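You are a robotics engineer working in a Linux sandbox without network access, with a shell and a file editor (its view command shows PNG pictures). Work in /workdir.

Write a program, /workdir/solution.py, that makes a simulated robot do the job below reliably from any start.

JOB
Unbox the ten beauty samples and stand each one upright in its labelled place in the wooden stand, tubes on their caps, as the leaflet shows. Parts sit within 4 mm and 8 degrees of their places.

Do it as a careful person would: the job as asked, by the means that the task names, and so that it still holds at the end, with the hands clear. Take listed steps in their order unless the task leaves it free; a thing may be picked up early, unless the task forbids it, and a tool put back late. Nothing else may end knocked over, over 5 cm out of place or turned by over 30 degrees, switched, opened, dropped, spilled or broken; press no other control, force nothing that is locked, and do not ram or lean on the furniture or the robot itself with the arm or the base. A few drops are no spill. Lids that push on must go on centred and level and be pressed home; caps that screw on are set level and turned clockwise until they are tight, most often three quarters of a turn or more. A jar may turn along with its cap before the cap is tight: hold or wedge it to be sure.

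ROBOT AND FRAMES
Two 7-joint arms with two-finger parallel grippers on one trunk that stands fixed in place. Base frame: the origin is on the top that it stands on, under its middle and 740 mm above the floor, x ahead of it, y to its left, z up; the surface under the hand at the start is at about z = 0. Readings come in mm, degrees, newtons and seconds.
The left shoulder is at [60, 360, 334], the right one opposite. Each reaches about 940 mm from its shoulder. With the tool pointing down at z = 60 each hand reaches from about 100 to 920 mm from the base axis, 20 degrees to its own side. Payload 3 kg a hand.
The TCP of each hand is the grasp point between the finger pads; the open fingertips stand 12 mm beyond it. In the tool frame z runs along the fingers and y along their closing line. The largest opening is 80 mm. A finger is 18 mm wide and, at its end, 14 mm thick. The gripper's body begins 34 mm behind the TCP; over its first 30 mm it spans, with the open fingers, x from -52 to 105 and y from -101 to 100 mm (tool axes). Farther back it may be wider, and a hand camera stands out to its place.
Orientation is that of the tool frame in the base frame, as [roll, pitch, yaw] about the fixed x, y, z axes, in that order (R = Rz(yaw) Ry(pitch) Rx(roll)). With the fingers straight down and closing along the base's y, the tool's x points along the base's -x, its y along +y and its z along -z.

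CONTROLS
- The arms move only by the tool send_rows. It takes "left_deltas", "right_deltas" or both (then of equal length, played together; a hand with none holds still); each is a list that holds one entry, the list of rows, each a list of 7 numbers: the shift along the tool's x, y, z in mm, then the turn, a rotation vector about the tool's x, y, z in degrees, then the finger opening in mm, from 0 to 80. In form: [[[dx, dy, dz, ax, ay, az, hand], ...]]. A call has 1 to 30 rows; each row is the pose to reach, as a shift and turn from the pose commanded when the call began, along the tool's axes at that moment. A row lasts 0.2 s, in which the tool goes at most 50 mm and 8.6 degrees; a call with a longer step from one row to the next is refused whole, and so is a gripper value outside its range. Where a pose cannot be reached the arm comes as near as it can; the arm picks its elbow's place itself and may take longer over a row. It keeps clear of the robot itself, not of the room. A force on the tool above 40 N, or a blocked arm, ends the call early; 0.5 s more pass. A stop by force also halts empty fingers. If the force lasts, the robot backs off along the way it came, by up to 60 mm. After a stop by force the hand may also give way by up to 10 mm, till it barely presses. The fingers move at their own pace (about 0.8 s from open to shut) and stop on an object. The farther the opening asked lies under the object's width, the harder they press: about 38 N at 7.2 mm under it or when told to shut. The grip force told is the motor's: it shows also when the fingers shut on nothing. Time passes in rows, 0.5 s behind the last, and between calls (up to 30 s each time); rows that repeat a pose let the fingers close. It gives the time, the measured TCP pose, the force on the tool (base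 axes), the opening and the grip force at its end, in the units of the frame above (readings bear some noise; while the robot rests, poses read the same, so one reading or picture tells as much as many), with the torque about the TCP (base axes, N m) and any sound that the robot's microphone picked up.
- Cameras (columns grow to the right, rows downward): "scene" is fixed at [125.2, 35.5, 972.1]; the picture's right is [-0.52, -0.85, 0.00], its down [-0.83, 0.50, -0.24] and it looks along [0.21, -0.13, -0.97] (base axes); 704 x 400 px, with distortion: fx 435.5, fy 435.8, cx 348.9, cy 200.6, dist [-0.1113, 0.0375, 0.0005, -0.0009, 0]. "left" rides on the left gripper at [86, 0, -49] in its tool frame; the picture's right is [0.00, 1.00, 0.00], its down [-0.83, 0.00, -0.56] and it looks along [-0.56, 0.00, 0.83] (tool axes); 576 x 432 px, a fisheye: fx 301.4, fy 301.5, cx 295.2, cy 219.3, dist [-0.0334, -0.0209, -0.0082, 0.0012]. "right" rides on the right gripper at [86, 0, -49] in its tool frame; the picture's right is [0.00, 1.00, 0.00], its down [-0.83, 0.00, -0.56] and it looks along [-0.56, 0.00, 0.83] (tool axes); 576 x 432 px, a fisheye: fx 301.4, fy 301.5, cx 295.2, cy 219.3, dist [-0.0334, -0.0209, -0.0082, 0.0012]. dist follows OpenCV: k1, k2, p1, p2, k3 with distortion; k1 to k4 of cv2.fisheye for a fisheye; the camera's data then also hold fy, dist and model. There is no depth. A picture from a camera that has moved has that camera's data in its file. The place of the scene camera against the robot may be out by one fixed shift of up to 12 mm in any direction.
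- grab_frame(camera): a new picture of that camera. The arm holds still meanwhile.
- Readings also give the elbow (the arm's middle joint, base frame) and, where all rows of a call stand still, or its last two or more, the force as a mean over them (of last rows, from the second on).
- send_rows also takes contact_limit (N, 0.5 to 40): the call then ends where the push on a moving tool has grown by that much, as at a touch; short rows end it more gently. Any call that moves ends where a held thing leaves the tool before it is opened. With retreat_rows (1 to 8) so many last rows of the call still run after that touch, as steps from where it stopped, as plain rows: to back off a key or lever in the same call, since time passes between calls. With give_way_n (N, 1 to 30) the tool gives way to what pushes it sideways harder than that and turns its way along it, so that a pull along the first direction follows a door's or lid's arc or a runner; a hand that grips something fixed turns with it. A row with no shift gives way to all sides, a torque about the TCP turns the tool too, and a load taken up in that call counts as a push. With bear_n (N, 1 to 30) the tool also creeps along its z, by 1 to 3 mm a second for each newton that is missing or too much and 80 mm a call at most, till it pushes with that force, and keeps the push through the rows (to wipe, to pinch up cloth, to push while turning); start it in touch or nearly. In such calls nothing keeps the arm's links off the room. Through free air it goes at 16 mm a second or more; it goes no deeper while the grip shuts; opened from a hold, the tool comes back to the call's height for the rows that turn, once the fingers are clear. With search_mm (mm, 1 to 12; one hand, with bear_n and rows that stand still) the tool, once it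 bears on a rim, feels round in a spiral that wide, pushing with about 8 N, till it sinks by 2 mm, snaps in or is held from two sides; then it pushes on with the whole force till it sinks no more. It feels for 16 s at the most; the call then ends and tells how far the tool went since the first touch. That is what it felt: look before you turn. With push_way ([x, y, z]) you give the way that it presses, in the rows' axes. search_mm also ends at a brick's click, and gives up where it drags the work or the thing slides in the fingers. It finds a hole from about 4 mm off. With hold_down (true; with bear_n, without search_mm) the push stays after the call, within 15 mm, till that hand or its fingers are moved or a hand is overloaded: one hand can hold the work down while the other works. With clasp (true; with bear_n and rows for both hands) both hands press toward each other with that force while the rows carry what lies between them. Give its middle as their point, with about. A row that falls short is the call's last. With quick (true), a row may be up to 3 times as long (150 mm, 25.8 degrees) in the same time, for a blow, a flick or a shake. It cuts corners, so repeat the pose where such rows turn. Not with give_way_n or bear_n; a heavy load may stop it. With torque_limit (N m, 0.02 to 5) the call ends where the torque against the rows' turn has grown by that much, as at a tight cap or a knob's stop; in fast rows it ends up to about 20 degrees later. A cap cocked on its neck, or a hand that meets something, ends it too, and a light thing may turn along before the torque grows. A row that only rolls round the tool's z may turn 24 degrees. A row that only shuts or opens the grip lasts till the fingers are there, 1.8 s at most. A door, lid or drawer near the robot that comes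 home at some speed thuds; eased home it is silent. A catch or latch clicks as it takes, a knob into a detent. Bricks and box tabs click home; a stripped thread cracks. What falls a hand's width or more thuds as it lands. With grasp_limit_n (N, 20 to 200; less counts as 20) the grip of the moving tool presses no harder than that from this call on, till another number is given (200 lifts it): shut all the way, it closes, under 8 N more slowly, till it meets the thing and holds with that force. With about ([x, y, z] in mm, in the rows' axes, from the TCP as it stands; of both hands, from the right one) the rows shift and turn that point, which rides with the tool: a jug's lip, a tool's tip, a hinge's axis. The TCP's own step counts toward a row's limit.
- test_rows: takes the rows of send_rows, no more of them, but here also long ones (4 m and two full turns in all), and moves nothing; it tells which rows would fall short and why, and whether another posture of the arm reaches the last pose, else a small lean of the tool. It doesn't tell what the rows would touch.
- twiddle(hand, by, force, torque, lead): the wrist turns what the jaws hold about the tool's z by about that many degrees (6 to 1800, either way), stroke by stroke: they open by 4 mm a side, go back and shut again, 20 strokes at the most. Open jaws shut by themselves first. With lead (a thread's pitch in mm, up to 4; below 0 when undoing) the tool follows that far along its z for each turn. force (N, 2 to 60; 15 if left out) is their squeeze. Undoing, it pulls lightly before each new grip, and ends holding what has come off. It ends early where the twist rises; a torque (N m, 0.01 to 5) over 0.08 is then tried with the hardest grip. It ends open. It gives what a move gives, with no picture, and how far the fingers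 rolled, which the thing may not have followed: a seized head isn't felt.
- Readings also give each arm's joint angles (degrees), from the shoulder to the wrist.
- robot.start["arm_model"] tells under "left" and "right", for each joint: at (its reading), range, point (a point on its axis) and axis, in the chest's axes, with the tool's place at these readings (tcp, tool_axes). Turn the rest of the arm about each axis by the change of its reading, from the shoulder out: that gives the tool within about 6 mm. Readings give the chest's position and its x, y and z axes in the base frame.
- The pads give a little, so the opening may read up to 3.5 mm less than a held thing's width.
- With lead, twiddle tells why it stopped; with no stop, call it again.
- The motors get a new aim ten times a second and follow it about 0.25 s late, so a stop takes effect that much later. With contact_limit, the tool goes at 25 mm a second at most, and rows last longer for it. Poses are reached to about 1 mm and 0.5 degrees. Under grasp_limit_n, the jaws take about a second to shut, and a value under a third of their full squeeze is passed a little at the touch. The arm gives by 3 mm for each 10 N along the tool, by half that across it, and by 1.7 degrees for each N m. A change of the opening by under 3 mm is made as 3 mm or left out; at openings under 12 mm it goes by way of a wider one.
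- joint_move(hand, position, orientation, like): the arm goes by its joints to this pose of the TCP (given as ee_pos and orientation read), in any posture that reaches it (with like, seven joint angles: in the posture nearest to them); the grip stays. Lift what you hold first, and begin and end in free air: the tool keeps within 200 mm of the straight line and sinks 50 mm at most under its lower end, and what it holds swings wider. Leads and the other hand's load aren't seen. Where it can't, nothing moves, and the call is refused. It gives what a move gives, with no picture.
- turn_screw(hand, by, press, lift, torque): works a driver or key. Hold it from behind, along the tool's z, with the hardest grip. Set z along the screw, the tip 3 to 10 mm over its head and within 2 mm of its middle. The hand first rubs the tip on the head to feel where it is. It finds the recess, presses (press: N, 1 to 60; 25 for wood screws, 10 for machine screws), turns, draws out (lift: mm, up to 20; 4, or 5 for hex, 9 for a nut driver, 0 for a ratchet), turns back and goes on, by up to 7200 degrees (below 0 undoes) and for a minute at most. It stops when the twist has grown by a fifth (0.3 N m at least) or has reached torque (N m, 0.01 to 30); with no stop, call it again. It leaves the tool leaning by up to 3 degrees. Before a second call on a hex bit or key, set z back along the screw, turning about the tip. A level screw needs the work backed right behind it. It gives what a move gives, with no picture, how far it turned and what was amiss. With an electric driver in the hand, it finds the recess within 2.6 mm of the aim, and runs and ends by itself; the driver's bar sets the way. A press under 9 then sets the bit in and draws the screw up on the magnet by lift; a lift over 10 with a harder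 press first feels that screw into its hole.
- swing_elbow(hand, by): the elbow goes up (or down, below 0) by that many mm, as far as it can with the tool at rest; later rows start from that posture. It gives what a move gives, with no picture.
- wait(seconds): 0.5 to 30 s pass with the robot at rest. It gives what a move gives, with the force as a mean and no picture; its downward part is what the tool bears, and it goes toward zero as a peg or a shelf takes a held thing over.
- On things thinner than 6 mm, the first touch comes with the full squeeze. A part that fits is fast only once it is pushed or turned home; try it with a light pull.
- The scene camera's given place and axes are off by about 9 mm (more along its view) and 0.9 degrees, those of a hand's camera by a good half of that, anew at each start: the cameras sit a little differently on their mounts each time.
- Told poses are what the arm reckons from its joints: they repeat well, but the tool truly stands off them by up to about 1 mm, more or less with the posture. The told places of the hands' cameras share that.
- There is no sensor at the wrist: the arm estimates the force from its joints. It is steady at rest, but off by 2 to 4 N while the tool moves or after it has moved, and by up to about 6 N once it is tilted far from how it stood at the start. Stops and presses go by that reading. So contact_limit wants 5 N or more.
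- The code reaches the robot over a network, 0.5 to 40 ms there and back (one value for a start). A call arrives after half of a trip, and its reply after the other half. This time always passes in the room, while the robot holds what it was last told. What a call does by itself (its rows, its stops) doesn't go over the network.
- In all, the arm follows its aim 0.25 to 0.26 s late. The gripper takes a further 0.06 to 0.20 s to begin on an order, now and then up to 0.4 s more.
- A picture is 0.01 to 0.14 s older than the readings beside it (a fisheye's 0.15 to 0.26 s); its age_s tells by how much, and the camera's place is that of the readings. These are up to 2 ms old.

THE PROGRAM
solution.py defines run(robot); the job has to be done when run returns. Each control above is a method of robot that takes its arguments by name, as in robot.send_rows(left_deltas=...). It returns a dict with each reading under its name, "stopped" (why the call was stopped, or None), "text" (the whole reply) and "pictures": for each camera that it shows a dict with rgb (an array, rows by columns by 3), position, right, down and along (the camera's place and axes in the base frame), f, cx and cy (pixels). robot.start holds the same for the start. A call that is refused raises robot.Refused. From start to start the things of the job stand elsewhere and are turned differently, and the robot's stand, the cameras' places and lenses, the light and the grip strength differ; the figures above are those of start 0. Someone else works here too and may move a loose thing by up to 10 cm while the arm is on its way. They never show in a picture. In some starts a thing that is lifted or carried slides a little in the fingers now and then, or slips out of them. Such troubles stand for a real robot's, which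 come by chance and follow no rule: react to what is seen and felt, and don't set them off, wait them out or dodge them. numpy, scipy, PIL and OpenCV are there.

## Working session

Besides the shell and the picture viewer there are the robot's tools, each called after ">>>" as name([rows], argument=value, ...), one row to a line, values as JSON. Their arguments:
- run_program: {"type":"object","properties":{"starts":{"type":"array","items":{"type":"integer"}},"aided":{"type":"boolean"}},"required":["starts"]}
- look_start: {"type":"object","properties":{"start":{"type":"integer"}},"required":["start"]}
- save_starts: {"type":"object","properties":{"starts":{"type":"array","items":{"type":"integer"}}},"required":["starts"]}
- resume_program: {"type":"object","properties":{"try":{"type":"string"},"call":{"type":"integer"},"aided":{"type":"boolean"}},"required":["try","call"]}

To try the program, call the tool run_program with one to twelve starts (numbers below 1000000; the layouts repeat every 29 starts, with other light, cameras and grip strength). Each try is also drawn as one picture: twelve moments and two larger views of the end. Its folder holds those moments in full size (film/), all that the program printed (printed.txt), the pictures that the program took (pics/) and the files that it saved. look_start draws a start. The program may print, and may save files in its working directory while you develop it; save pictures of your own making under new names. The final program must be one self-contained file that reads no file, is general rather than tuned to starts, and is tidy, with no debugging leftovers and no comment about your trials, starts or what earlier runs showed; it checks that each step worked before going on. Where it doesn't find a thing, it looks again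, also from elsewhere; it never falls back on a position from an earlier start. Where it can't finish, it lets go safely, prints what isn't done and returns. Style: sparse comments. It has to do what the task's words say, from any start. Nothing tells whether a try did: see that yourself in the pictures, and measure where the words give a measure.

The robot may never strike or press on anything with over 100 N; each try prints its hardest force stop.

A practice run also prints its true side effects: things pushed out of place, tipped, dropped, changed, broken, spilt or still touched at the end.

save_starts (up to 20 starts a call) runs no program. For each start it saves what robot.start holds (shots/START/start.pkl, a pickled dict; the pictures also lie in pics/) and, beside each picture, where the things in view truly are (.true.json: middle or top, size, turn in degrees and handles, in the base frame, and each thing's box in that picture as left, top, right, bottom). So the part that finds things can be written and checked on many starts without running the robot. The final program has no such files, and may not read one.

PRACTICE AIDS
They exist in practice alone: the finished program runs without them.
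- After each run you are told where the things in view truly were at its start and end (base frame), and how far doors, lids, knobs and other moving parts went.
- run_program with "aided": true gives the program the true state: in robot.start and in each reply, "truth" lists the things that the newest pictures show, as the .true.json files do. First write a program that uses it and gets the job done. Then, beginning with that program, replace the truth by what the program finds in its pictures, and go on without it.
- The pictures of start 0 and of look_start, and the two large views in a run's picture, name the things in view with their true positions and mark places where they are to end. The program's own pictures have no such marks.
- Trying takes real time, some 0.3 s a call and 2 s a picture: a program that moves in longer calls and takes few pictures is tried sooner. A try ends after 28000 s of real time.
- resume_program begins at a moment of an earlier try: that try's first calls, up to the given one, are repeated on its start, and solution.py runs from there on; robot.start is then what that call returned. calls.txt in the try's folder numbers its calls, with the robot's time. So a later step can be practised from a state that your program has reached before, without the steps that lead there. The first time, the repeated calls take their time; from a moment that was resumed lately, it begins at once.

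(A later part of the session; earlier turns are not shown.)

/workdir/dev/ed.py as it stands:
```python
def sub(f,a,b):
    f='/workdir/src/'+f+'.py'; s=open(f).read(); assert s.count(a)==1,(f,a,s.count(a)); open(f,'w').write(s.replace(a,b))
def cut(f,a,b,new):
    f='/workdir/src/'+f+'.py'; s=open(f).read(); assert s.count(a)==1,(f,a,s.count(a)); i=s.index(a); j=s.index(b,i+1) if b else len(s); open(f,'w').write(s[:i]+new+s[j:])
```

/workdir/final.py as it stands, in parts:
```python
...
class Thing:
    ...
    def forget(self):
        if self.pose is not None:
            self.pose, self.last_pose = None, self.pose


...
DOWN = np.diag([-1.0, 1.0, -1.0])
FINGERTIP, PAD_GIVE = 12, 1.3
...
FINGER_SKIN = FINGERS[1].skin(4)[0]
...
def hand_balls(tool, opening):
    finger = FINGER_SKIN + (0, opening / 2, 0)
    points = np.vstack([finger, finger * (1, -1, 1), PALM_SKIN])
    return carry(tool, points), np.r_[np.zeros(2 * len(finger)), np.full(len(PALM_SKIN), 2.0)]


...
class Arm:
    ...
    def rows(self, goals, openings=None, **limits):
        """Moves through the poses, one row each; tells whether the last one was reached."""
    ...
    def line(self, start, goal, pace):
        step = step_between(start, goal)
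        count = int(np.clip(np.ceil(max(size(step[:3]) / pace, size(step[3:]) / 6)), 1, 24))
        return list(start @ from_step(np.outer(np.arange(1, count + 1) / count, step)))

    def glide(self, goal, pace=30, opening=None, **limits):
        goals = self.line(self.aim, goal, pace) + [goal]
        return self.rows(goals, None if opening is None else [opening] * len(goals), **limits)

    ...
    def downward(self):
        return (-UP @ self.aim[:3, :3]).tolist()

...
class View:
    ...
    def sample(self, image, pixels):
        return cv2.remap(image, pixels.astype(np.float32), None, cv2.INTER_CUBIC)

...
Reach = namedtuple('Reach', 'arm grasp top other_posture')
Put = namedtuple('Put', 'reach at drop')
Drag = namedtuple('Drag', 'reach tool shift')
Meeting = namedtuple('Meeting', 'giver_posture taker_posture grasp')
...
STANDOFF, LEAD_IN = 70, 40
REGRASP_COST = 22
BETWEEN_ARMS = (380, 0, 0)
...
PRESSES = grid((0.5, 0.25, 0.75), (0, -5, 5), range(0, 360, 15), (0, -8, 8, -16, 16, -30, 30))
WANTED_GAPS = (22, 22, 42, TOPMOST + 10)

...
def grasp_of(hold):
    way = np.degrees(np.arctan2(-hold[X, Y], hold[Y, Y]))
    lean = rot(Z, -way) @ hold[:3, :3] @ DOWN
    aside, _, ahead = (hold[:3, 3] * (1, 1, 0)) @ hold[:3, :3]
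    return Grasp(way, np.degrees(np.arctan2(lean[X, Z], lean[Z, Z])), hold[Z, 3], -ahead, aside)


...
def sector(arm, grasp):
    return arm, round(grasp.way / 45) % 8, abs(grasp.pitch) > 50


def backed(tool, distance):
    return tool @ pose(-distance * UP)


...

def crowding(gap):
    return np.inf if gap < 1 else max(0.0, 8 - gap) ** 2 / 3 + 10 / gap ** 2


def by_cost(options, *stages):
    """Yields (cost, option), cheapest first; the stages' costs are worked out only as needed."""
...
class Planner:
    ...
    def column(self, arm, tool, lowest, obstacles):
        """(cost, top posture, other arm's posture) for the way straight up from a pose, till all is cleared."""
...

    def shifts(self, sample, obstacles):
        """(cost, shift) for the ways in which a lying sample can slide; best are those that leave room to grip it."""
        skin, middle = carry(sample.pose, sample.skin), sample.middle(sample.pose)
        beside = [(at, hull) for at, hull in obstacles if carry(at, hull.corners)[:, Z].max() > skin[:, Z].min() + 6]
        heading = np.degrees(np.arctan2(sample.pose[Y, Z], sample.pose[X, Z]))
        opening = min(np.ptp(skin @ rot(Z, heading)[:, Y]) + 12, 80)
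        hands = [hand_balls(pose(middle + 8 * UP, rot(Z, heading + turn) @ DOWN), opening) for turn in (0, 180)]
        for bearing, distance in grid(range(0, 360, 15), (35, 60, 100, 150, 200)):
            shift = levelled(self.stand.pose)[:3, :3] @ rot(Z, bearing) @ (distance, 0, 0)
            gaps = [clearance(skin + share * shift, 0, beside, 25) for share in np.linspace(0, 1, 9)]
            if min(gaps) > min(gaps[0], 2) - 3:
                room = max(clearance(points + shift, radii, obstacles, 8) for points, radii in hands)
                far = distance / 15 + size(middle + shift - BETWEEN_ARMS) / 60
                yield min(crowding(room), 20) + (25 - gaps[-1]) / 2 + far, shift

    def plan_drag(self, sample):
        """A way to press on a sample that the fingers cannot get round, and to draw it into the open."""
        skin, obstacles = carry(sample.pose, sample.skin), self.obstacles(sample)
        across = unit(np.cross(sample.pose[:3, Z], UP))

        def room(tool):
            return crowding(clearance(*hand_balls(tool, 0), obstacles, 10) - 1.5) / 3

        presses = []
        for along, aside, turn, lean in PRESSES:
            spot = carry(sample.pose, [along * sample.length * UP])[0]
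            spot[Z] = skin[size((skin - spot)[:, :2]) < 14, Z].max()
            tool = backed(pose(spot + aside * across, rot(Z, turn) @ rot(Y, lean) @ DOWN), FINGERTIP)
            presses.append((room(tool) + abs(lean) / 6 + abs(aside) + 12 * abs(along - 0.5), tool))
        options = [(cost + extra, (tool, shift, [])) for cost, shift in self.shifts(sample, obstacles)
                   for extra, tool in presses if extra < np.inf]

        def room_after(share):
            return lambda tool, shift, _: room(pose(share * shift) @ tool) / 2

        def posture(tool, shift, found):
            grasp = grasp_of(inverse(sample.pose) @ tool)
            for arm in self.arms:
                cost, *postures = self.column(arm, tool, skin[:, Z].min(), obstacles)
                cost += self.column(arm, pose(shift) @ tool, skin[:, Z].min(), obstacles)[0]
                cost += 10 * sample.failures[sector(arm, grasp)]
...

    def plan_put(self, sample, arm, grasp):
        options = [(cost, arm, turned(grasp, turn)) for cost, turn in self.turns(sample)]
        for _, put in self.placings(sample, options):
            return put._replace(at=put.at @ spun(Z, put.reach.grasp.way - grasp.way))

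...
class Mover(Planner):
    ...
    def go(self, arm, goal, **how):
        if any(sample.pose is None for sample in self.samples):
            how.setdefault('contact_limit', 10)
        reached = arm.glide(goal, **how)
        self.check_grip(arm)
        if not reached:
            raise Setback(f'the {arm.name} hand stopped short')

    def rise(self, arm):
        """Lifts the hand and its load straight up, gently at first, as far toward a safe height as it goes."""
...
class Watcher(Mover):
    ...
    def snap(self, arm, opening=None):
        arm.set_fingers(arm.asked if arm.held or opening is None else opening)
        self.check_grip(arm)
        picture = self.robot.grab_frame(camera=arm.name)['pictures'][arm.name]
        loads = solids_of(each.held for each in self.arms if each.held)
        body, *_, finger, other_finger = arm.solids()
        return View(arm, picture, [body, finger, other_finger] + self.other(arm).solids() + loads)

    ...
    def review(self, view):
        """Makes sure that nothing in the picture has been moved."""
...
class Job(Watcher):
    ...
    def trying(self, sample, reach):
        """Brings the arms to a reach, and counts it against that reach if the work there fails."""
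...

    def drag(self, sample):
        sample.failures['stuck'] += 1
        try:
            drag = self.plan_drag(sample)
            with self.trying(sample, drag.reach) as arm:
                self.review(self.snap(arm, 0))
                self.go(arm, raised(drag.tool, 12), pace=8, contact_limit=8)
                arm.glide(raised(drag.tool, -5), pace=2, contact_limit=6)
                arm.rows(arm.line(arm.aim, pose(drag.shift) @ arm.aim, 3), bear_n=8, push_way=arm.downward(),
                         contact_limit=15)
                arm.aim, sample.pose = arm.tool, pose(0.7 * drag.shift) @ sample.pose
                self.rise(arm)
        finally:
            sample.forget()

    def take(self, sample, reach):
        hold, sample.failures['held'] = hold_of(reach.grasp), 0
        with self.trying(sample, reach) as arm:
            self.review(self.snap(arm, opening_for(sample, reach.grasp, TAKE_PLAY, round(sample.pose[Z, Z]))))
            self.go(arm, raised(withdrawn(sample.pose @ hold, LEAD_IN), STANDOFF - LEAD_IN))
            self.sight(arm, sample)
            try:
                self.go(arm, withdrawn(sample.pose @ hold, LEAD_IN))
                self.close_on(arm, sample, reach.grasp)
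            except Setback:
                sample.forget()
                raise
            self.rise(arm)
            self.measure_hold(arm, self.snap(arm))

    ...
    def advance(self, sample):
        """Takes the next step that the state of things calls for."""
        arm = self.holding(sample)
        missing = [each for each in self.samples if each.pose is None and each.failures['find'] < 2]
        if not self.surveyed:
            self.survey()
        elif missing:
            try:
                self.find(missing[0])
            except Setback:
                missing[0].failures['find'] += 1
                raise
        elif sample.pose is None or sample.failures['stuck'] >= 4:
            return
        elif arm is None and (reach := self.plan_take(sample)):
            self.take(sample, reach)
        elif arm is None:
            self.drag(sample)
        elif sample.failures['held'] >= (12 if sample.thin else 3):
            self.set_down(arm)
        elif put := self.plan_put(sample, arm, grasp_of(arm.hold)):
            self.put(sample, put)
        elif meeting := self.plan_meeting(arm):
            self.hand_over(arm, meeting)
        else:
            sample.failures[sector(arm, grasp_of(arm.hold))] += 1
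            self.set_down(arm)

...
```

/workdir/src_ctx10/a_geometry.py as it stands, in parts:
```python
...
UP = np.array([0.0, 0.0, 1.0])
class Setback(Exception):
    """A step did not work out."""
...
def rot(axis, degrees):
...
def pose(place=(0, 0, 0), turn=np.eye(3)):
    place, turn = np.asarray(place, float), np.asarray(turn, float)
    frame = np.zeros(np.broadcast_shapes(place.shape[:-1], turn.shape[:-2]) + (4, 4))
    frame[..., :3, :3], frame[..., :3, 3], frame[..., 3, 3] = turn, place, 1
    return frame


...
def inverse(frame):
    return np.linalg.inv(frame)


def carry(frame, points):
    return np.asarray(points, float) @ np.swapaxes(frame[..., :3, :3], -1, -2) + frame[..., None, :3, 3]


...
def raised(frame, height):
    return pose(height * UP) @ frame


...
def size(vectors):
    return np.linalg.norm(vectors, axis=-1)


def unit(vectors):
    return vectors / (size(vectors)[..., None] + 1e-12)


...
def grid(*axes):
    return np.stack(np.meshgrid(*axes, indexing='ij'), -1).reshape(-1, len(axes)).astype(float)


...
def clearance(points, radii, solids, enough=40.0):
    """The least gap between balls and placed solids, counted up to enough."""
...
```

```bash
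cd /workdir; cat src/g_watch.py
```

```text
# ---------------------------------------------------------------- finding and following the things

# How far a pose may be off: along x, y, z in mm, and round them in degrees.
SETTLED, SHIFTED, TUMBLED = (2, 2, 0.7, 1, 1, 2.5), (8, 8, 0.7, 1, 1, 12), (6, 6, 5, 8, 8, 12)
SEATED = (1.5, 1.5, 1, 2, 2, 4)
HOLDER_SETTLED, HOLDER_SOUGHT = (1.5, 1.5, 0.7, 0.1, 0.1, 0.4), (12, 12, 5, 0.5, 0.5, 4)
HOLDER_FOUND = (5, 5, 0.7, 0.05, 0.05, 1)
MOUNTED, POSED = (4, 4, 6, 0.6, 0.6, 0.6), (0.5, 0.5, 0.5, 0.1, 0.1, 0.1)
HELD, OFFERED, SLID = (1.5, 0.5, 2.5, 1, 2, 1.5), (2, 1, 2, 1, 2.5, 1), (5, 0.7, 6, 1, 8, 1.5)
TOURS = [((380, -330), (380, 330), (380, -80), (380, 100)),
         ((260, -480), (260, 480), (230, -200), (230, 200), (430, -210), (430, 210))]
CELL = 5
TABLE = np.stack(np.meshgrid(np.arange(40.0, 700, CELL), np.arange(-750.0, 751, CELL), 0, indexing='ij'), -1)[:, :, 0]


def at_rest(sample, at, level):
    """The nearest pose in which the sample simply rests on a surface at that level."""
    ups = np.vstack([sample.twins(rest)[:, Z, :3] for rest in sample.rests]) @ at[:3, :3].T
    lean = np.cross(ups[ups[:, Z].argmax()], UP)
    middle = pose(sample.middle(at))
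    at = middle @ pose(turn=Rotation.from_rotvec(unit(lean) * np.arcsin(size(lean))).as_matrix()) @ inverse(middle) @ at
    return raised(at, level - carry(at, sample.corners)[:, Z].min())


def believed(match, edges=0.6):
    return match.seen >= 15 and match.edges > edges and match.colour > 0.14


def sure(sample, match, edges):
    return believed(match, edges + 0.3 * match.spill * (sample.colour != 'white'))


def belied(match):
    return match.seen >= 50 and match.edges < 0.5 and match.colour < 0.25


def merit(match):
    return (match.edges + 0.5 * match.colour * (1 - match.spill)) * match.seen / (match.seen + 10)


def edge_on(view, sample):
    """Whether a sachet shows too little of itself to be measured."""
    return sample.thin and abs(unit(sample.middle(sample.pose) - view.camera[:3, 3]) @ sample.pose[:3, X]) < 0.25


def apart(thing, first, second):
    return size(carry(first, thing.corners) - carry(second, thing.corners)).max(-1).min()


def distinct(thing, poses, count):
    found = []
    for at in poses:
        if len(found) < count and all(apart(thing, thing.twins(at), other) > thing.girth / 12 for other in found):
            found.append(at)
    return found


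def evidence(views, colour, points, blockers):
    """0 to 1: how well the pictures show that colour at the points."""
    total, count = 0, 0.5
    for view in views:
        pixels = view.project(carry(inverse(view.camera), points))
        seen = view.shows(pixels)
        seen[seen] = ~hidden(view.camera[:3, 3], points[seen], view.blockers + blockers)
        share = view.share(colour) * (1 - view.share('wood') * (colour != 'wood'))
        total, count = total + seen * share[view.index(pixels)], count + seen
    return np.float32(total / count)


def footprint(corners):
    """A filter for maps of the table that answers to a patch of this shape."""
    half = int(abs(corners[:, :2]).max() / CELL) + 4
    inner = np.zeros((2 * half + 1,) * 2, np.float32)
    cv2.fillConvexPoly(inner, cv2.convexHull(np.int32(corners[:, 1::-1] / CELL + half + 0.5)), 1)
    around = cv2.dilate(inner, np.ones((7, 7))) - inner
    return inner / inner.sum() - 0.8 * around / around.sum()


class Watcher(Mover):
    def __init__(self, robot):
        super().__init__(robot)
        self.surveys = 0
        self.calibrated = self.surveyed = self.just_surveyed = False

    def snap(self, arm, opening=None):
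        arm.set_fingers(arm.asked if arm.held or opening is None else opening)
        self.check_grip(arm)
        picture = self.robot.grab_frame(camera=arm.name)['pictures'][arm.name]
        loads = solids_of(each.held for each in self.arms if each.held)
        body, *_, finger, other_finger = arm.solids()
        return View(arm, picture, [body, finger, other_finger] + self.other(arm).solids() + loads)

    def tie(self, view):
        """Makes up for the arm's own error by way of the stand, if the picture shows that well."""
        match = self.fit(self.stand, [view], self.stand.pose, (2, 2, 2, 0.2, 0.2, 0.3))
        if match.seen > 150 and believed(match, 0.7):
            view.tool = self.stand.pose @ inverse(match.pose) @ view.tool
        return view

    def look(self, target, distance, bearing, dip=65, arms=None):
        bearings = [(abs(swerve) / 10, bearing + swerve) for swerve in range(-90, 91, 15)]
        at_stand = self.surveyed and size(target - self.stand.pose[:3, 3]) < 200
        for arm, *postures in self.lookouts(np.array([target], float), distance, bearings, dip, arms or self.arms):
            with suppress(Setback):
                self.arrange(arm, *postures)
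                view = self.snap(arm, 80)
                return self.tie(view) if at_stand else view
        raise Setback('no place to look from')

    def side_views(self, holder):
        """The other hand's picture of the held sample, if it can take one."""
        views, aside = [], self.other(holder).joints
        for arm, joints, _ in self.side_lookouts(holder):
            with suppress(Setback):
                self.travel(arm, joints)
                views.append(self.tie(self.snap(arm, 80)))
                break
        self.travel(self.other(holder), aside)
        self.check_grip(holder)
        return views

    def overview(self, tour):
        return [self.look((x, y, 0), 380, 0, 70, [self.arms[int(y > 0)]]) for x, y in tour]

    def around(self, place, distance):
        return [self.look(place, distance, bearing) for bearing in (35, -35)]

    def scenery(self, but):
        things = [self.stand, self.box] + self.samples
        return solids_of(thing for thing in things if thing is not but and not self.holding(thing))

    def read_print(self, sample, views):
        """Tells top from foot by the print where the shape does not; tells whether the pose had to be flipped."""
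        if not sample.reversible:
            return False
        points, normal = sample.heading()
        for view, (index, flip) in itertools.product(views, enumerate(sample.flips)):
            frame = inverse(view.camera) @ sample.pose @ flip
            sighting = Sighting(view, sample, lambda _: frame, self.scenery(sample))
            seen, toward = sighting.visible(points, None), inverse(frame)[:3, 3] - points.mean(0)
            if unit(toward) @ normal > 0.3 and size(toward) < 330 and seen.mean() > 0.6:
                detail = np.median(view.fine_detail[view.index(sighting.pixels(points[seen], None))])
                sample.ink[index] += np.clip((detail - 0.012) / 0.008, -1, 1)
        orders = np.arange(4)[:, None] ^ np.arange(4)
        best = np.argmax(sample.ink[orders] @ sample.printed - (0, 1, 1.1, 1.1))
        sample.pose, sample.ink = sample.pose @ sample.flips[best], sample.ink[orders[best]].clip(-3, 3)
        if arm := self.holding(sample):
            arm.hold = inverse(sample.pose) @ arm.tool
        return best > 0

    def fit(self, thing, views, guess, spread, pivot=None, rounds=4):
        """Moves the guess along and round the pivot's axes till it matches the pictures."""
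        pivot = pose(thing.middle(guess)) if pivot is None else pivot
        rest, scenery, squash = inverse(pivot) @ guess, self.scenery(thing), np.eye(4)
        if (arm := self.holding(thing)) and by_edges(thing, arm.hold):
            squash[Y, Y] = (arm.opening + PAD_GIVE) / np.ptp(thing.corners[:, Y])

        def sighting(view):
            toward = inverse(view.camera) @ pivot
            return Sighting(view, thing, lambda steps: toward @ from_step(steps) @ rest @ squash, scenery)

        fit = Fit([sighting(view) for view in views], spread)
        match = fit.fine(fit.rough(np.zeros(6), rounds=rounds)[1] if rounds else np.zeros(6))
        return match._replace(pose=pivot @ from_step(match.steps) @ rest)

    def onto_top(self, points):
        """The points under these on the table, the foam or the stand."""
        points = points * (1, 1, 0)
        for frame, hull in self.stand.solids() + self.box.solids()[:1]:
            over = (abs(carry(inverse(frame), points) - hull.middle) < hull.half)[..., :2].all(-1)
            points[over, Z] = hull.corners[:, Z].max()
        return points

    def resting_poses(self, thing, views, count):
        """For each way to rest, the poses in which the pictures best show the thing's colour."""
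        top, blockers = self.onto_top(TABLE), self.scenery(thing) + self.leaflet.solids() + self.room[1:]
        corners = np.vstack([hull.corners for hull in thing.coloured])
        found = []
        for rest in thing.rests:
            options, points = [], top + carry(rest, corners).mean(0) * UP
            shown = evidence(views, thing.colour, points, blockers)
            if thing.colour == 'white':
                shown = np.where(top[..., Z] > 0, shown, evidence(views, 'bright', points, blockers))
            turn = thing.symmetry if tilt_of(rest) % 180 < 1 else 360
            for angle in np.arange(0, turn, 10) - turn // 20 * 10:
                turned = spun(Z, angle) @ pose(thing.middle(rest) * (-1, -1, 0)) @ rest
                score = cv2.filter2D(shown, -1, footprint(carry(turned, corners)))
                peaks = (score == cv2.dilate(score, np.ones((9, 9)))) & (score > max(0.4 * score.max(), 0.02))
                options += zip(score[peaks], pose(top[peaks]) @ turned)
            found += distinct(thing, [at for _, at in sorted(options, key=lambda option: -option[0])], count)
        return found

    def leaning_poses(self, sample, views, place):
        """Poses of any attitude near the place that match the sample's colour and creases, best first."""
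        cells = place * (1, 1, 0) + grid(range(-100, 101, 5), range(-100, 101, 5), range(5, 110, 5))
        cells = cells[cells[:, Z] > self.onto_top(cells)[:, Z]]
        odds = np.float64(evidence(views, sample.colour, cells, self.scenery(sample))) ** 4 + 1e-9
        inner = np.vstack([hull.skin(sample.girth / 25)[0] for hull in sample.coloured])
        centre = inner.mean(0)
        creases = np.vstack([hull.edges[hull.sharp] for hull in sample.hulls]) - centre
        points, index = spread_along(creases, size(creases[:, 1] - creases[:, 0]).sum() / 25.3)
        ahead, inner = points + unit(creases[index, 1] - creases[index, 0]), 0.85 * (inner - centre)

        def scores(poses, slack):
            total = 0
            for view in views:
                frames = inverse(view.camera) @ poses
                edge, along, inside = (view.project(carry(frames, each)) for each in (points, ahead, inner))
                colour = (view.share(sample.colour)[view.index(inside)] * view.shows(inside)).mean(-1, dtype=float)
                near = view.nearness(edge, (along - edge)[..., ::-1] * (1, -1), slack).mean(-1)
                total += np.sqrt(colour) * (0.2 + near)
            return total

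        places = self.random.choice(cells, 20000, p=odds / odds.sum())
        poses = pose(places, Rotation.random(len(places), self.random).as_matrix())
        poses = poses[np.argsort(-scores(poses, 9))[:200]]
        for scatter in (9, 8, 7, 6, 5, 4, 3, 2):
            steps = self.random.normal(0, scatter, (40, 6)) * self.random.uniform(size=(40, 1))
            trials = poses[:, None] @ from_step(steps)
            poses = trials[np.arange(len(poses)), scores(trials, scatter).argmax(1)]
        return poses[np.argsort(-scores(poses, 3))] @ pose(-centre)

    def search(self, thing, views, guesses, spread):
        return [self.fit(thing, views, guess, spread, rounds=5) for guess in guesses]

    def calibrate(self, views):
        """Finds how the cameras really sit on the hands, from pictures of the stand.

        Unknown are the stand's pose, the two mounts, and how far the hand was off its reading in each picture.
        """
        def sighting(index, view):
            def frame(steps):
                stand, mount, hand = (from_step(steps[..., 6 * row:6 * row + 6])
                                      for row in (0, 1 + self.arms.index(view.arm), 3 + index))
                return inverse(view.tool @ hand @ view.arm.mount @ mount) @ levelled(self.stand.pose) @ stand

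            return Sighting(view, self.stand, frame, self.scenery(self.stand))

        spread = np.concatenate([HOLDER_FOUND, MOUNTED, MOUNTED] + [POSED] * len(views))
        rows, steps, sightings = np.arange(len(spread)) // 6, np.zeros(len(spread)), []
        for arm, sought in zip(self.arms, (rows < 2, rows == 2)):
            own = [sighting(index, view) for index, view in enumerate(views) if view.arm is arm]
            sightings += own
            steps = Fit(own, spread).rough(steps, spread * sought, rounds=6)[1]
            steps, edges, *_ = Fit(sightings, spread).fine(steps, (5, 4, 3, 2.5, 2))
            if edges < 0.78:
                raise Setback(f'the pictures of the {arm.name} camera do not agree')
        for arm, step in zip(self.arms, steps.reshape(-1, 6)[1:]):
            arm.mount = arm.mount @ from_step(step)
        self.stand.pose, self.calibrated = levelled(self.stand.pose) @ from_step(steps[:6]), True

    def find_leaflet(self, views):
        """Its plane is the one on which the print of all pictures falls together."""
        columns = np.arange(-500, 501, 4)
        sheet = grid([0], columns, range(8, 130, 4))
        middle = (self.stand.pose[:3, 3] + self.box.pose[:3, 3]) / 2
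        prints = [np.tanh(8 * (cv2.GaussianBlur(view.light, (0, 0), 1.5) - cv2.GaussianBlur(view.light, (0, 0), 5)))
                  for view in views]

        def plane(x, turn):
            return pose((x, middle[Y], 0), rot(Z, turn) @ rot(Y, LEAFLET_LEAN))

        def agreement(option):
            pixels = [view.project(carry(inverse(view.camera) @ plane(*option), sheet)) for view in views]
            shades = np.array([ink[view.index(at)] * view.shows(at) for ink, view, at in zip(prints, views, pixels)])
            by_column = (shades.sum(0) ** 2 - (shades ** 2).sum(0)).reshape(len(columns), -1).sum(1)
            sums = np.convolve(by_column, np.ones(LEAFLET_WIDTH // 4), 'same')
            return sums.max(), columns[sums.argmax()]

        best = max(grid(middle[X] + np.arange(120, 330, 4), range(-12, 13, 3)), key=agreement)
        best = max(best + grid(range(-3, 4), range(-2, 3)), key=agreement)
        self.leaflet.pose = plane(*best) @ pose((0, agreement(best)[1], 0))
        self.wall.pose = pose((self.leaflet.pose[X, 3] + 200, 0, 0))

    def expect(self, samples):
        for sample in samples:
            sample.pose = self.stand.pose @ sample.seat if sample.done else self.box.pose @ sample.packed

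    def survey(self):
        """Finds the stand, the box, the leaflet and the samples, and calibrates the cameras on the way."""
        resting = [sample for sample in self.samples if not self.holding(sample)]
        for thing in [self.stand, self.box] + resting:
            thing.forget()
        self.unexplored = UNEXPLORED + (FAR_SIDE if self.leaflet.pose is None else [])
        self.surveys += 1
        views = self.overview(TOURS[0] + TOURS[1] * (self.surveys > 1))
        for holder in (self.stand, self.box):
            guesses = self.resting_poses(holder, views, min(6 * self.surveys, 24))
            match = max(self.search(holder, views, guesses, HOLDER_SOUGHT), key=merit, default=None)
            if match is None or match.colour < 0.3 or match.edges < 0.38:
                raise Surprise(f'the {holder.name} is not in sight')
            holder.pose = levelled(match.pose)
        self.expect(resting)
        if not self.calibrated:
            views += [self.look(self.stand.middle(self.stand.pose), 250, -arm.side * bearing, arms=[arm])
                      for arm in self.arms[::-1] for bearing in (0, 60, 30)]
            self.calibrate(views)
        views += self.around(self.box.middle(self.box.pose), 290)
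        for holder in (self.stand, self.box):
            match = self.fit(holder, views, levelled(holder.pose), (6, 6, 0.7, 0.1, 0.1, 1))
            if not believed(match, 0.5):
                raise Surprise(f'the pictures of the {holder.name} do not agree')
            holder.pose = match.pose
        if self.leaflet.pose is None:
            self.find_leaflet(views)
        self.unexplored = []
        self.expect(resting)
        for sample in resting:
            match = self.fit(sample, views, sample.pose, SETTLED)
            sample.pose = match.pose if believed(match, 0.65) else None
        for sample in resting:
            if sample.pose is None:
                sample.done = False
                sample.last_pose = self.identify(sample, views)[0].pose
        bare = cv2.erode(cv2.blur(evidence(views, 'white', TABLE, self.scenery(None)), (5, 5)), np.ones((15, 15)))
        self.free_spots = TABLE[::8, ::8][(bare > 0.4)[::8, ::8] & (TABLE[::8, ::8, X] > 230)]
        self.surveyed = self.just_surveyed = True

    def plausible(self, sample, match):
        """Whether enough of it is seen, and none of it is sunk into anything but the pockets and the holes."""
        points = carry(match.pose, sample.skin[::3])
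        hollows = [solid for each in self.samples for at in (self.box.pose @ each.packed, self.stand.pose @ each.seat)
                   for solid in placed(at, each.hulls)]
        sunk = distances(points, self.supports()) < -8
        sunk |= distances(points, solids_of([self.leaflet, self.wall])) < -25
        return match.seen > 120 and not (sunk & (distances(points, hollows) > 6)).any()

    def identify(self, sample, views, leaning_near=None):
        """Matches of a sample, best first: in its pocket, in its place, where it was or else anywhere in view."""
        matches = [self.fit(sample, views, self.box.pose @ sample.packed, SETTLED)]
        matches += [self.fit(sample, views, self.stand.pose @ sample.seat @ spun(Z, turn), (*SEATED[:5], 15))
                    for turn in range(0, sample.symmetry, 45)]
        askew = self.search(sample, views, [sample.last_pose] * (sample.last_pose is not None), TUMBLED)
        if not any(sure(sample, match, 0.8) and match.seen > 120 for match in matches + askew):
            guesses = self.resting_poses(sample, views, 5)
            if leaning_near is not None:
                guesses += distinct(sample, self.leaning_poses(sample, views, leaning_near), 12)
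            askew += self.search(sample, views, guesses, TUMBLED)
        if askew := [match for match in askew if self.plausible(sample, match)]:
            best = max(askew, key=merit).pose
            level = self.onto_top(sample.middle(best)[None])[0, Z]
            flat = self.fit(sample, views, at_rest(sample, best, level), SETTLED)
            matches += [flat] if self.plausible(sample, flat) else []
        ranked = [(merit(match) + 0.07, match) for match in matches] + [(merit(match), match) for match in askew]
        return [match for _, match in sorted(ranked, key=lambda pair: -pair[0])]

    def clues(self, sample, place):
        """Yields places at which to look closely for a sample: the given one, then any that wider looks suggest."""
        yield place
        for tour in TOURS:
            tried = []
            for match in self.identify(sample, self.reviewed(self.overview(tour))):
                place = sample.middle(match.pose)
                if believed(match, 0.45) and len(tried) < 3 and all(size(place - other) > 40 for other in tried):
                    tried.append(place)
                    sample.last_pose = match.pose
                    yield place

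    def examine(self, sample, place, leads=1):
        """The sample's pose from close pictures of the place or of a spot that they point to, or None."""
        views = self.reviewed(self.around(place, 250))
        match = self.identify(sample, views, place)[0]
        if size(sample.middle(match.pose) - place) > 50 and believed(match, 0.5) and leads:
            sample.last_pose = match.pose
            return self.examine(sample, sample.middle(match.pose), leads - 1)
        if not sure(sample, match, 0.78):
            views += [self.look(place, 250, bearing, 55) for bearing in (85, -85)]
            match = self.identify(sample, views, place)[0]
        found = size(sample.middle(match.pose) - place) < 70 and sure(sample, match, 0.64)
        return (match.pose if found else None), views

    def find(self, sample):
        before = self.box.pose @ sample.packed if sample.last_pose is None else sample.last_pose
        for place in self.clues(sample, np.minimum(sample.middle(before), (np.inf, np.inf, 70))):
            with suppress(Setback):
                found, views = self.examine(sample, place)
                if found is not None:
                    sample.pose = max(sample.twins(found), key=lambda twin: np.sum(twin[:3, :3] * before[:3, :3]))
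                    sample.ink *= 0.5 if apart(sample, sample.pose, before) < 15 else 0
                    self.read_print(sample, views)
                    sample.done = self.seated(sample, sample.pose)
                    return
        raise Setback(f'the {sample.name} is nowhere to be seen')

    def seated(self, sample, at):
        off = inverse(self.stand.pose @ sample.seat) @ at
        at_rim = carry(off, [HOLE_DEPTH * UP])[0] - HOLE_DEPTH * UP
        return size(at_rim[:2]) < 4 and abs(at_rim[Z]) < 4 and tilt_of(off) < 8

    def review(self, view):
        """Makes sure that nothing in the picture has been moved."""
        for holder in () if self.just_surveyed else (self.stand, self.box):
            matches = (self.fit(holder, [view], holder.pose, HOLDER_SETTLED, rounds=rounds) for rounds in (0, 4))
            if all(match.seen > 150 and match.edges < 0.56 for match in matches):
                self.surveyed = False
                raise Surprise(f'the {holder.name} seems to have been moved')
        for sample in self.samples:
            if sample.pose is not None and not sample.done and not self.holding(sample):
                if belied(self.fit(sample, [view], sample.pose, SETTLED, rounds=0)):
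                    sample.forget()
                    raise Surprise(f'the {sample.name} has been moved')

    def reviewed(self, views):
        for view in views:
            self.review(view)
        return views

    def sight(self, arm, sample):
        """Measures the sample just under the hand."""
        view, before = self.snap(arm), sample.pose
        self.review(view)
        if edge_on(view, sample):
            return
        match = self.fit(sample, [view], before, SETTLED)
        if not believed(match, 0.75):
            match = max(match, self.fit(sample, [view], before, SHIFTED, rounds=6), key=merit)
        sample.pose = match.pose
        if not believed(match) or apart(sample, match.pose, before) > 7:
            sample.forget()
            raise Surprise(f'the {sample.name} has been moved')
        if self.read_print(sample, [view]):
            raise Surprise(f'the {sample.name} lies the other way round')

    def measure_hold(self, arm, view, closely=False):
        """Measures how the sample sits in the fingers, in doubt from two sides; tells how far it has slid."""
        sample, own = arm.held, view.arm is arm
        before, spread = sample.pose, HELD if own else OFFERED
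        if edge_on(view, sample) and not closely:
            return 0
        match = self.fit(sample, [view], before, spread, arm.tool)
        doubt = closely or not believed(match, 0.75) or abs(match.steps / spread).max() > 2.5
        more = [] if not doubt else self.side_views(arm) if own else [self.snap(arm)]
        if more:
            guesses = [arm.tool @ pose(slide * UP, rot(Y, swing)) @ inverse(arm.hold)
                       for slide in (0, 10) for swing in (0, -15, 15, -30, 30, -50, 50, -75, 75)]
            guesses += [] if sample.reversible else [before @ pose(2 * sample.coloured[0].middle, rot(X, 180))]
            matches = [self.fit(sample, [view] + more, guess, SLID, arm.tool) for guess in guesses]
            gripped = [each for each in matches if fits_fingers(sample, inverse(each.pose) @ arm.tool, arm.opening)]
            best = max(gripped or matches,
                       key=lambda each: merit(each) - min(apart(sample, each.pose, before) / 200, 0.05))
            match = self.fit(sample, [view] + more * own, best.pose, spread, arm.tool)
        elif edge_on(view, sample):
            return 0
        if believed(match, 0.55):
            sample.pose, arm.hold = match.pose, inverse(match.pose) @ arm.tool
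            if self.read_print(sample, [view] + more):
                raise Surprise(f'the {sample.name} is held the other way round')
        return apart(sample, sample.pose, before)

    def measure_stand(self, view):
        match = self.fit(self.stand, [view], levelled(self.stand.pose), HOLDER_SETTLED)
        if believed(match, 0.7):
            for sample in self.samples:
                if sample.done:
                    sample.pose = match.pose @ inverse(self.stand.pose) @ sample.pose
            self.stand.pose = match.pose

    def inspect(self, sample, views):
        """Checks that a sample stands in its place; if in doubt, it has to be looked for."""
        match = self.fit(sample, views, sample.pose, SEATED)
        shown = believed(match, 0.65) and not all(edge_on(view, sample) for view in views)
        sample.done = shown and self.seated(sample, match.pose) and not self.read_print(sample, views)
        if not sample.done:
            sample.forget()
```

```bash
cd /workdir; cp -r src src_ctx11; cat dev/ed.py; cat > dev/e36.py <<'EOF'
from ed import *
sub('e_plan', "Drag = namedtuple('Drag', 'reach tool shift')", "Slide = namedtuple('Slide', 'reach tool shift pressing')")
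sub('e_plan', "WANTED_GAPS =", "PUSHES = grid((0, -7, 7), range(0, 360, 90), (0, -15, 15, -30, 30))\nWANTED_GAPS =")
cut('e_plan', "    def shifts(self, sample, obstacles):", "    def plan_put(self", '''    def shifts(self, sample, obstacles):
        """(cost, bearing, shift) for the ways in which a lying sample can slide; the best leave room to grip it."""
        skin, middle = carry(sample.pose, sample.skin), sample.middle(sample.pose)
        beside = [(at, hull) for at, hull in obstacles if carry(at, hull.corners)[:, Z].max() > skin[:, Z].min() + 6]
        heading = bearing_of(sample.pose[:3, Z])
        opening = min(np.ptp(skin @ rot(Z, heading)[:, Y]) + 12, 80)
        hands = [hand_balls(pose(middle + 8 * UP, rot(Z, heading + turn) @ DOWN), opening) for turn in (0, 180)]
        bearings = [base + turn for base in (heading, bearing_of(self.stand.pose[:3, X])) for turn in range(0, 360, 30)]
        for bearing, distance in grid(bearings, (35, 60, 80, 100, 150, 200)):
            shift = rot(Z, bearing) @ (distance, 0, 0)
            gaps = [clearance(skin + share * shift, 0, beside, 25) for share in np.linspace(0, 1, 9)]
            if min(gaps) > min(gaps[0], 2) - 3:
                room = max(clearance(points + shift, radii, obstacles, 8) for points, radii in hands)
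                far = distance / 15 + size(middle + shift - BETWEEN_ARMS) / 60
                yield min(crowding(room), 20) + (25 - gaps[-1]) / 2 + far, bearing, shift

    def plan_slide(self, sample):
        """A way to bring a sample that the fingers cannot get round into the open, with their shut tips."""
        skin, obstacles = carry(sample.pose, sample.skin), self.obstacles(sample)

        def room(tool):
            return crowding(clearance(*hand_balls(tool, 0), obstacles, 10) - 1.5) / 3

        @cache
        def touches(bearing):
            found = presses(sample) if bearing is None else pushes(sample, bearing)
            return [(total, tool) for cost, tool in found if (total := cost + room(tool)) < np.inf]

        options = [(cost + extra + 12 * sample.failures[slide_kind(shift, pressing)], (tool, shift, pressing, []))
                   for cost, bearing, shift in self.shifts(sample, obstacles) for pressing in (False, True)
                   for extra, tool in touches(None if pressing else bearing)]

        def room_after(share):
            return lambda tool, shift, *_: room(pose(share * shift) @ tool) / 2

        def posture(tool, shift, pressing, found):
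            grasp = grasp_of(inverse(sample.pose) @ tool)
            for arm in self.arms:
                cost, *postures = self.column(arm, tool, skin[:, Z].min(), obstacles)
                cost += self.column(arm, pose(shift) @ tool, skin[:, Z].min(), obstacles)[0]
                cost += 10 * sample.failures[sector(arm, grasp)]
                found.append((cost, Slide(Reach(arm, grasp, *postures), tool, shift, pressing)))
            found.sort(key=lambda pair: pair[0])
            return found[0][0] / 2

        for _, (*_, found) in by_cost(options, *map(room_after, (1, 0.5, 0.25, 0.75)), posture):
            return found[0][1]
        raise Setback(f'no way to get at the {sample.name}')

''')
sub('e_plan', "def crowding(gap):", '''def presses(sample):
    """Yields (cost, tool) for the shut fingers on top of a lying sample."""
    skin, across = carry(sample.pose, sample.skin), unit(np.cross(sample.pose[:3, Z], UP))
    for along, aside, turn, lean in PRESSES:
        spot = carry(sample.pose, [along * sample.length * UP])[0]
        spot[Z] = skin[size((skin - spot)[:, :2]) < 14, Z].max()
        tool = backed(pose(spot + aside * across, rot(Z, turn) @ rot(Y, lean) @ DOWN), FINGERTIP)
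        yield PRESS_COST + abs(lean) / 6 + abs(aside) + 12 * abs(along - 0.5), tool


def pushes(sample, bearing):
    """Yields (cost, tool) for the shut fingers just behind a lying sample, seen along the bearing."""
    frame = pose(sample.middle(sample.pose), rot(Z, bearing))
    skin = carry(inverse(frame) @ sample.pose, sample.skin)
    askew = abs(np.sin(np.radians(2 * (bearing - bearing_of(sample.pose[:3, Z])))))
    for aside, turn, lean in PUSHES if np.ptp(skin[:, Z]) > 12 else ():
        tool = pose((0, aside, 0), rot(Z, turn) @ rot(Y, lean) @ DOWN)
        tips = carry(tool, np.vstack([FINGER_SKIN, FINGER_SKIN * (1, -1, 1)]))
        lift = skin[:, Z].min() + 5 - tips[:, Z].min()
        tips = tips[tips[:, Z] + lift < skin[:, Z].max() + 3]
        met = skin[(skin[:, Y] > tips[:, Y].min() - 3) & (skin[:, Y] < tips[:, Y].max() + 3)]
        behind = met[:, X].min() - 5 - tips[:, X].max()
        yield 10 * askew + abs(lean) / 6 + abs(aside) / 2 + 3 * bool(turn % 180), frame @ pose((behind, 0, lift)) @ tool


def slide_kind(shift, pressing):
    return pressing, round(bearing_of(shift) / 60) % 6


def crowding(gap):''')
sub('e_plan', "REGRASP_COST = 22", "REGRASP_COST, PRESS_COST = 22, 14")
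cut('h_job', "    def drag(self, sample):", "    def take(self", '''    def slide(self, sample):
        sample.failures['stuck'] += 1
        try:
            slide = self.plan_slide(sample)
            sample.failures[slide_kind(slide.shift, slide.pressing)] += 1
            with self.trying(sample, slide.reach) as arm:
                self.review(self.snap(arm, 0))
                self.go(arm, raised(slide.tool, 12 * slide.pressing), pace=8, contact_limit=8)
                limits = {'contact_limit': 8}
                if slide.pressing:
                    arm.glide(raised(slide.tool, -5), pace=2, contact_limit=6)
                    limits = {'bear_n': 8, 'push_way': arm.downward(), 'contact_limit': 15}
                start = arm.tool
                arm.rows(arm.line(arm.aim, pose(slide.shift) @ arm.aim, 3), **limits)
                arm.aim, sample.pose = arm.tool, pose((arm.tool - start)[:3, 3] * (0.7, 0.7, 0)) @ sample.pose
                self.rise(arm)
        finally:
            sample.forget()

''')
sub('h_job', "self.drag(sample)", "self.slide(sample)")
EOF
grep -n "arctan2" src/*.py; sed -n 1,75p src/a_geometry.py; grep -n "drag" dev/spy.py dev/mock.py
```

```text
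def sub(f,a,b):
    f='/workdir/src/'+f+'.py'; s=open(f).read(); assert s.count(a)==1,(f,a,s.count(a)); open(f,'w').write(s.replace(a,b))
def cut(f,a,b,new):
    f='/workdir/src/'+f+'.py'; s=open(f).read(); assert s.count(a)==1,(f,a,s.count(a)); i=s.index(a); j=s.index(b,i+1) if b else len(s); open(f,'w').write(s[:i]+new+s[j:])
src/a_geometry.py:69:    return pose(frame[:3, 3] * (1, 1, 0), rot(Z, np.degrees(np.arctan2(frame[Y, X], frame[X, X]))))
src/c_arm.py:100:                       - np.arctan2(in_hand[:, X], in_hand[:, Z]))
src/c_arm.py:103:                roll = np.degrees(np.arctan2(-across[:, Y], across[:, X]))
src/c_arm.py:106:                    first = np.degrees([np.arctan2(back * arm[:, 1, 2], back * arm[:, 0, 2]),
src/c_arm.py:108:                                        np.arctan2(back * arm[:, 2, 1], -back * arm[:, 2, 0])])
src/d_vision.py:106:        angle = np.minimum(np.arctan2(aside, points[..., Z]), 1.3)
src/d_vision.py:137:        direction = np.arctan2(slope[..., 1], slope[..., 0]) / np.pi * DIRECTIONS
src/d_vision.py:143:        direction = np.round(np.arctan2(across[..., 1], across[..., 0]) / np.pi * DIRECTIONS).astype(int) % DIRECTIONS
src/e_plan.py:27:    way = np.degrees(np.arctan2(-hold[X, Y], hold[Y, Y]))
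src/e_plan.py:30:    return Grasp(way, np.degrees(np.arctan2(lean[X, Z], lean[Z, Z])), hold[Z, 3], -ahead, aside)
src/e_plan.py:370:        heading = np.degrees(np.arctan2(sample.pose[Y, Z], sample.pose[X, Z]))
src/e_plan.py:484:        closing = np.degrees(np.arctan2(holder.tool[Y, Y], holder.tool[X, Y]))
"""Stands the ten beauty samples from the box in the wooden stand, in the leaflet's order.

Lengths are in mm, angles in degrees, poses are 4 x 4 matrices in the base frame.
"""
import heapq
import itertools
from collections import Counter, namedtuple
from contextlib import contextmanager, suppress
from functools import cache, cached_property

import cv2
import numpy as np
from scipy.spatial import ConvexHull
from scipy.spatial.transform import Rotation

X, Y, Z = 0, 1, 2
UP = np.array([0.0, 0.0, 1.0])


class Setback(Exception):
    """A step did not work out."""


class Surprise(Exception):
    """A thing is not where it was thought to be."""


# ---------------------------------------------------------------- geometry

def rot(axis, degrees):
    angle = np.radians(np.asarray(degrees, float))
    i, j = (axis + 1) % 3, (axis + 2) % 3
    matrix = np.zeros(angle.shape + (3, 3))
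    matrix[..., axis, axis] = 1
    matrix[..., i, i] = matrix[..., j, j] = np.cos(angle)
    matrix[..., j, i] = np.sin(angle)
    matrix[..., i, j] = -np.sin(angle)
    return matrix


def pose(place=(0, 0, 0), turn=np.eye(3)):
    place, turn = np.asarray(place, float), np.asarray(turn, float)
    frame = np.zeros(np.broadcast_shapes(place.shape[:-1], turn.shape[:-2]) + (4, 4))
    frame[..., :3, :3], frame[..., :3, 3], frame[..., 3, 3] = turn, place, 1
    return frame


def spun(axis, degrees):
    return pose(turn=rot(axis, degrees))


def inverse(frame):
    return np.linalg.inv(frame)


def carry(frame, points):
    return np.asarray(points, float) @ np.swapaxes(frame[..., :3, :3], -1, -2) + frame[..., None, :3, 3]


def times(matrices, vectors):
    return np.einsum('...ij,...j->...i', matrices, np.asarray(vectors, float))


def raised(frame, height):
    return pose(height * UP) @ frame


def levelled(frame):
    return pose(frame[:3, 3] * (1, 1, 0), rot(Z, np.degrees(np.arctan2(frame[Y, X], frame[X, X]))))


def from_step(step):
    """The pose that a shift and a rotation vector stand for."""
    step = np.asarray(step, float)
    return pose(step[..., :3], Rotation.from_rotvec(step[..., 3:], degrees=True).as_matrix())
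dev/spy.py:61:for _n in ('plan_drag','plan_take','plan_put','plan_meeting','plan_rest','insert'): _wrap(_n)
```

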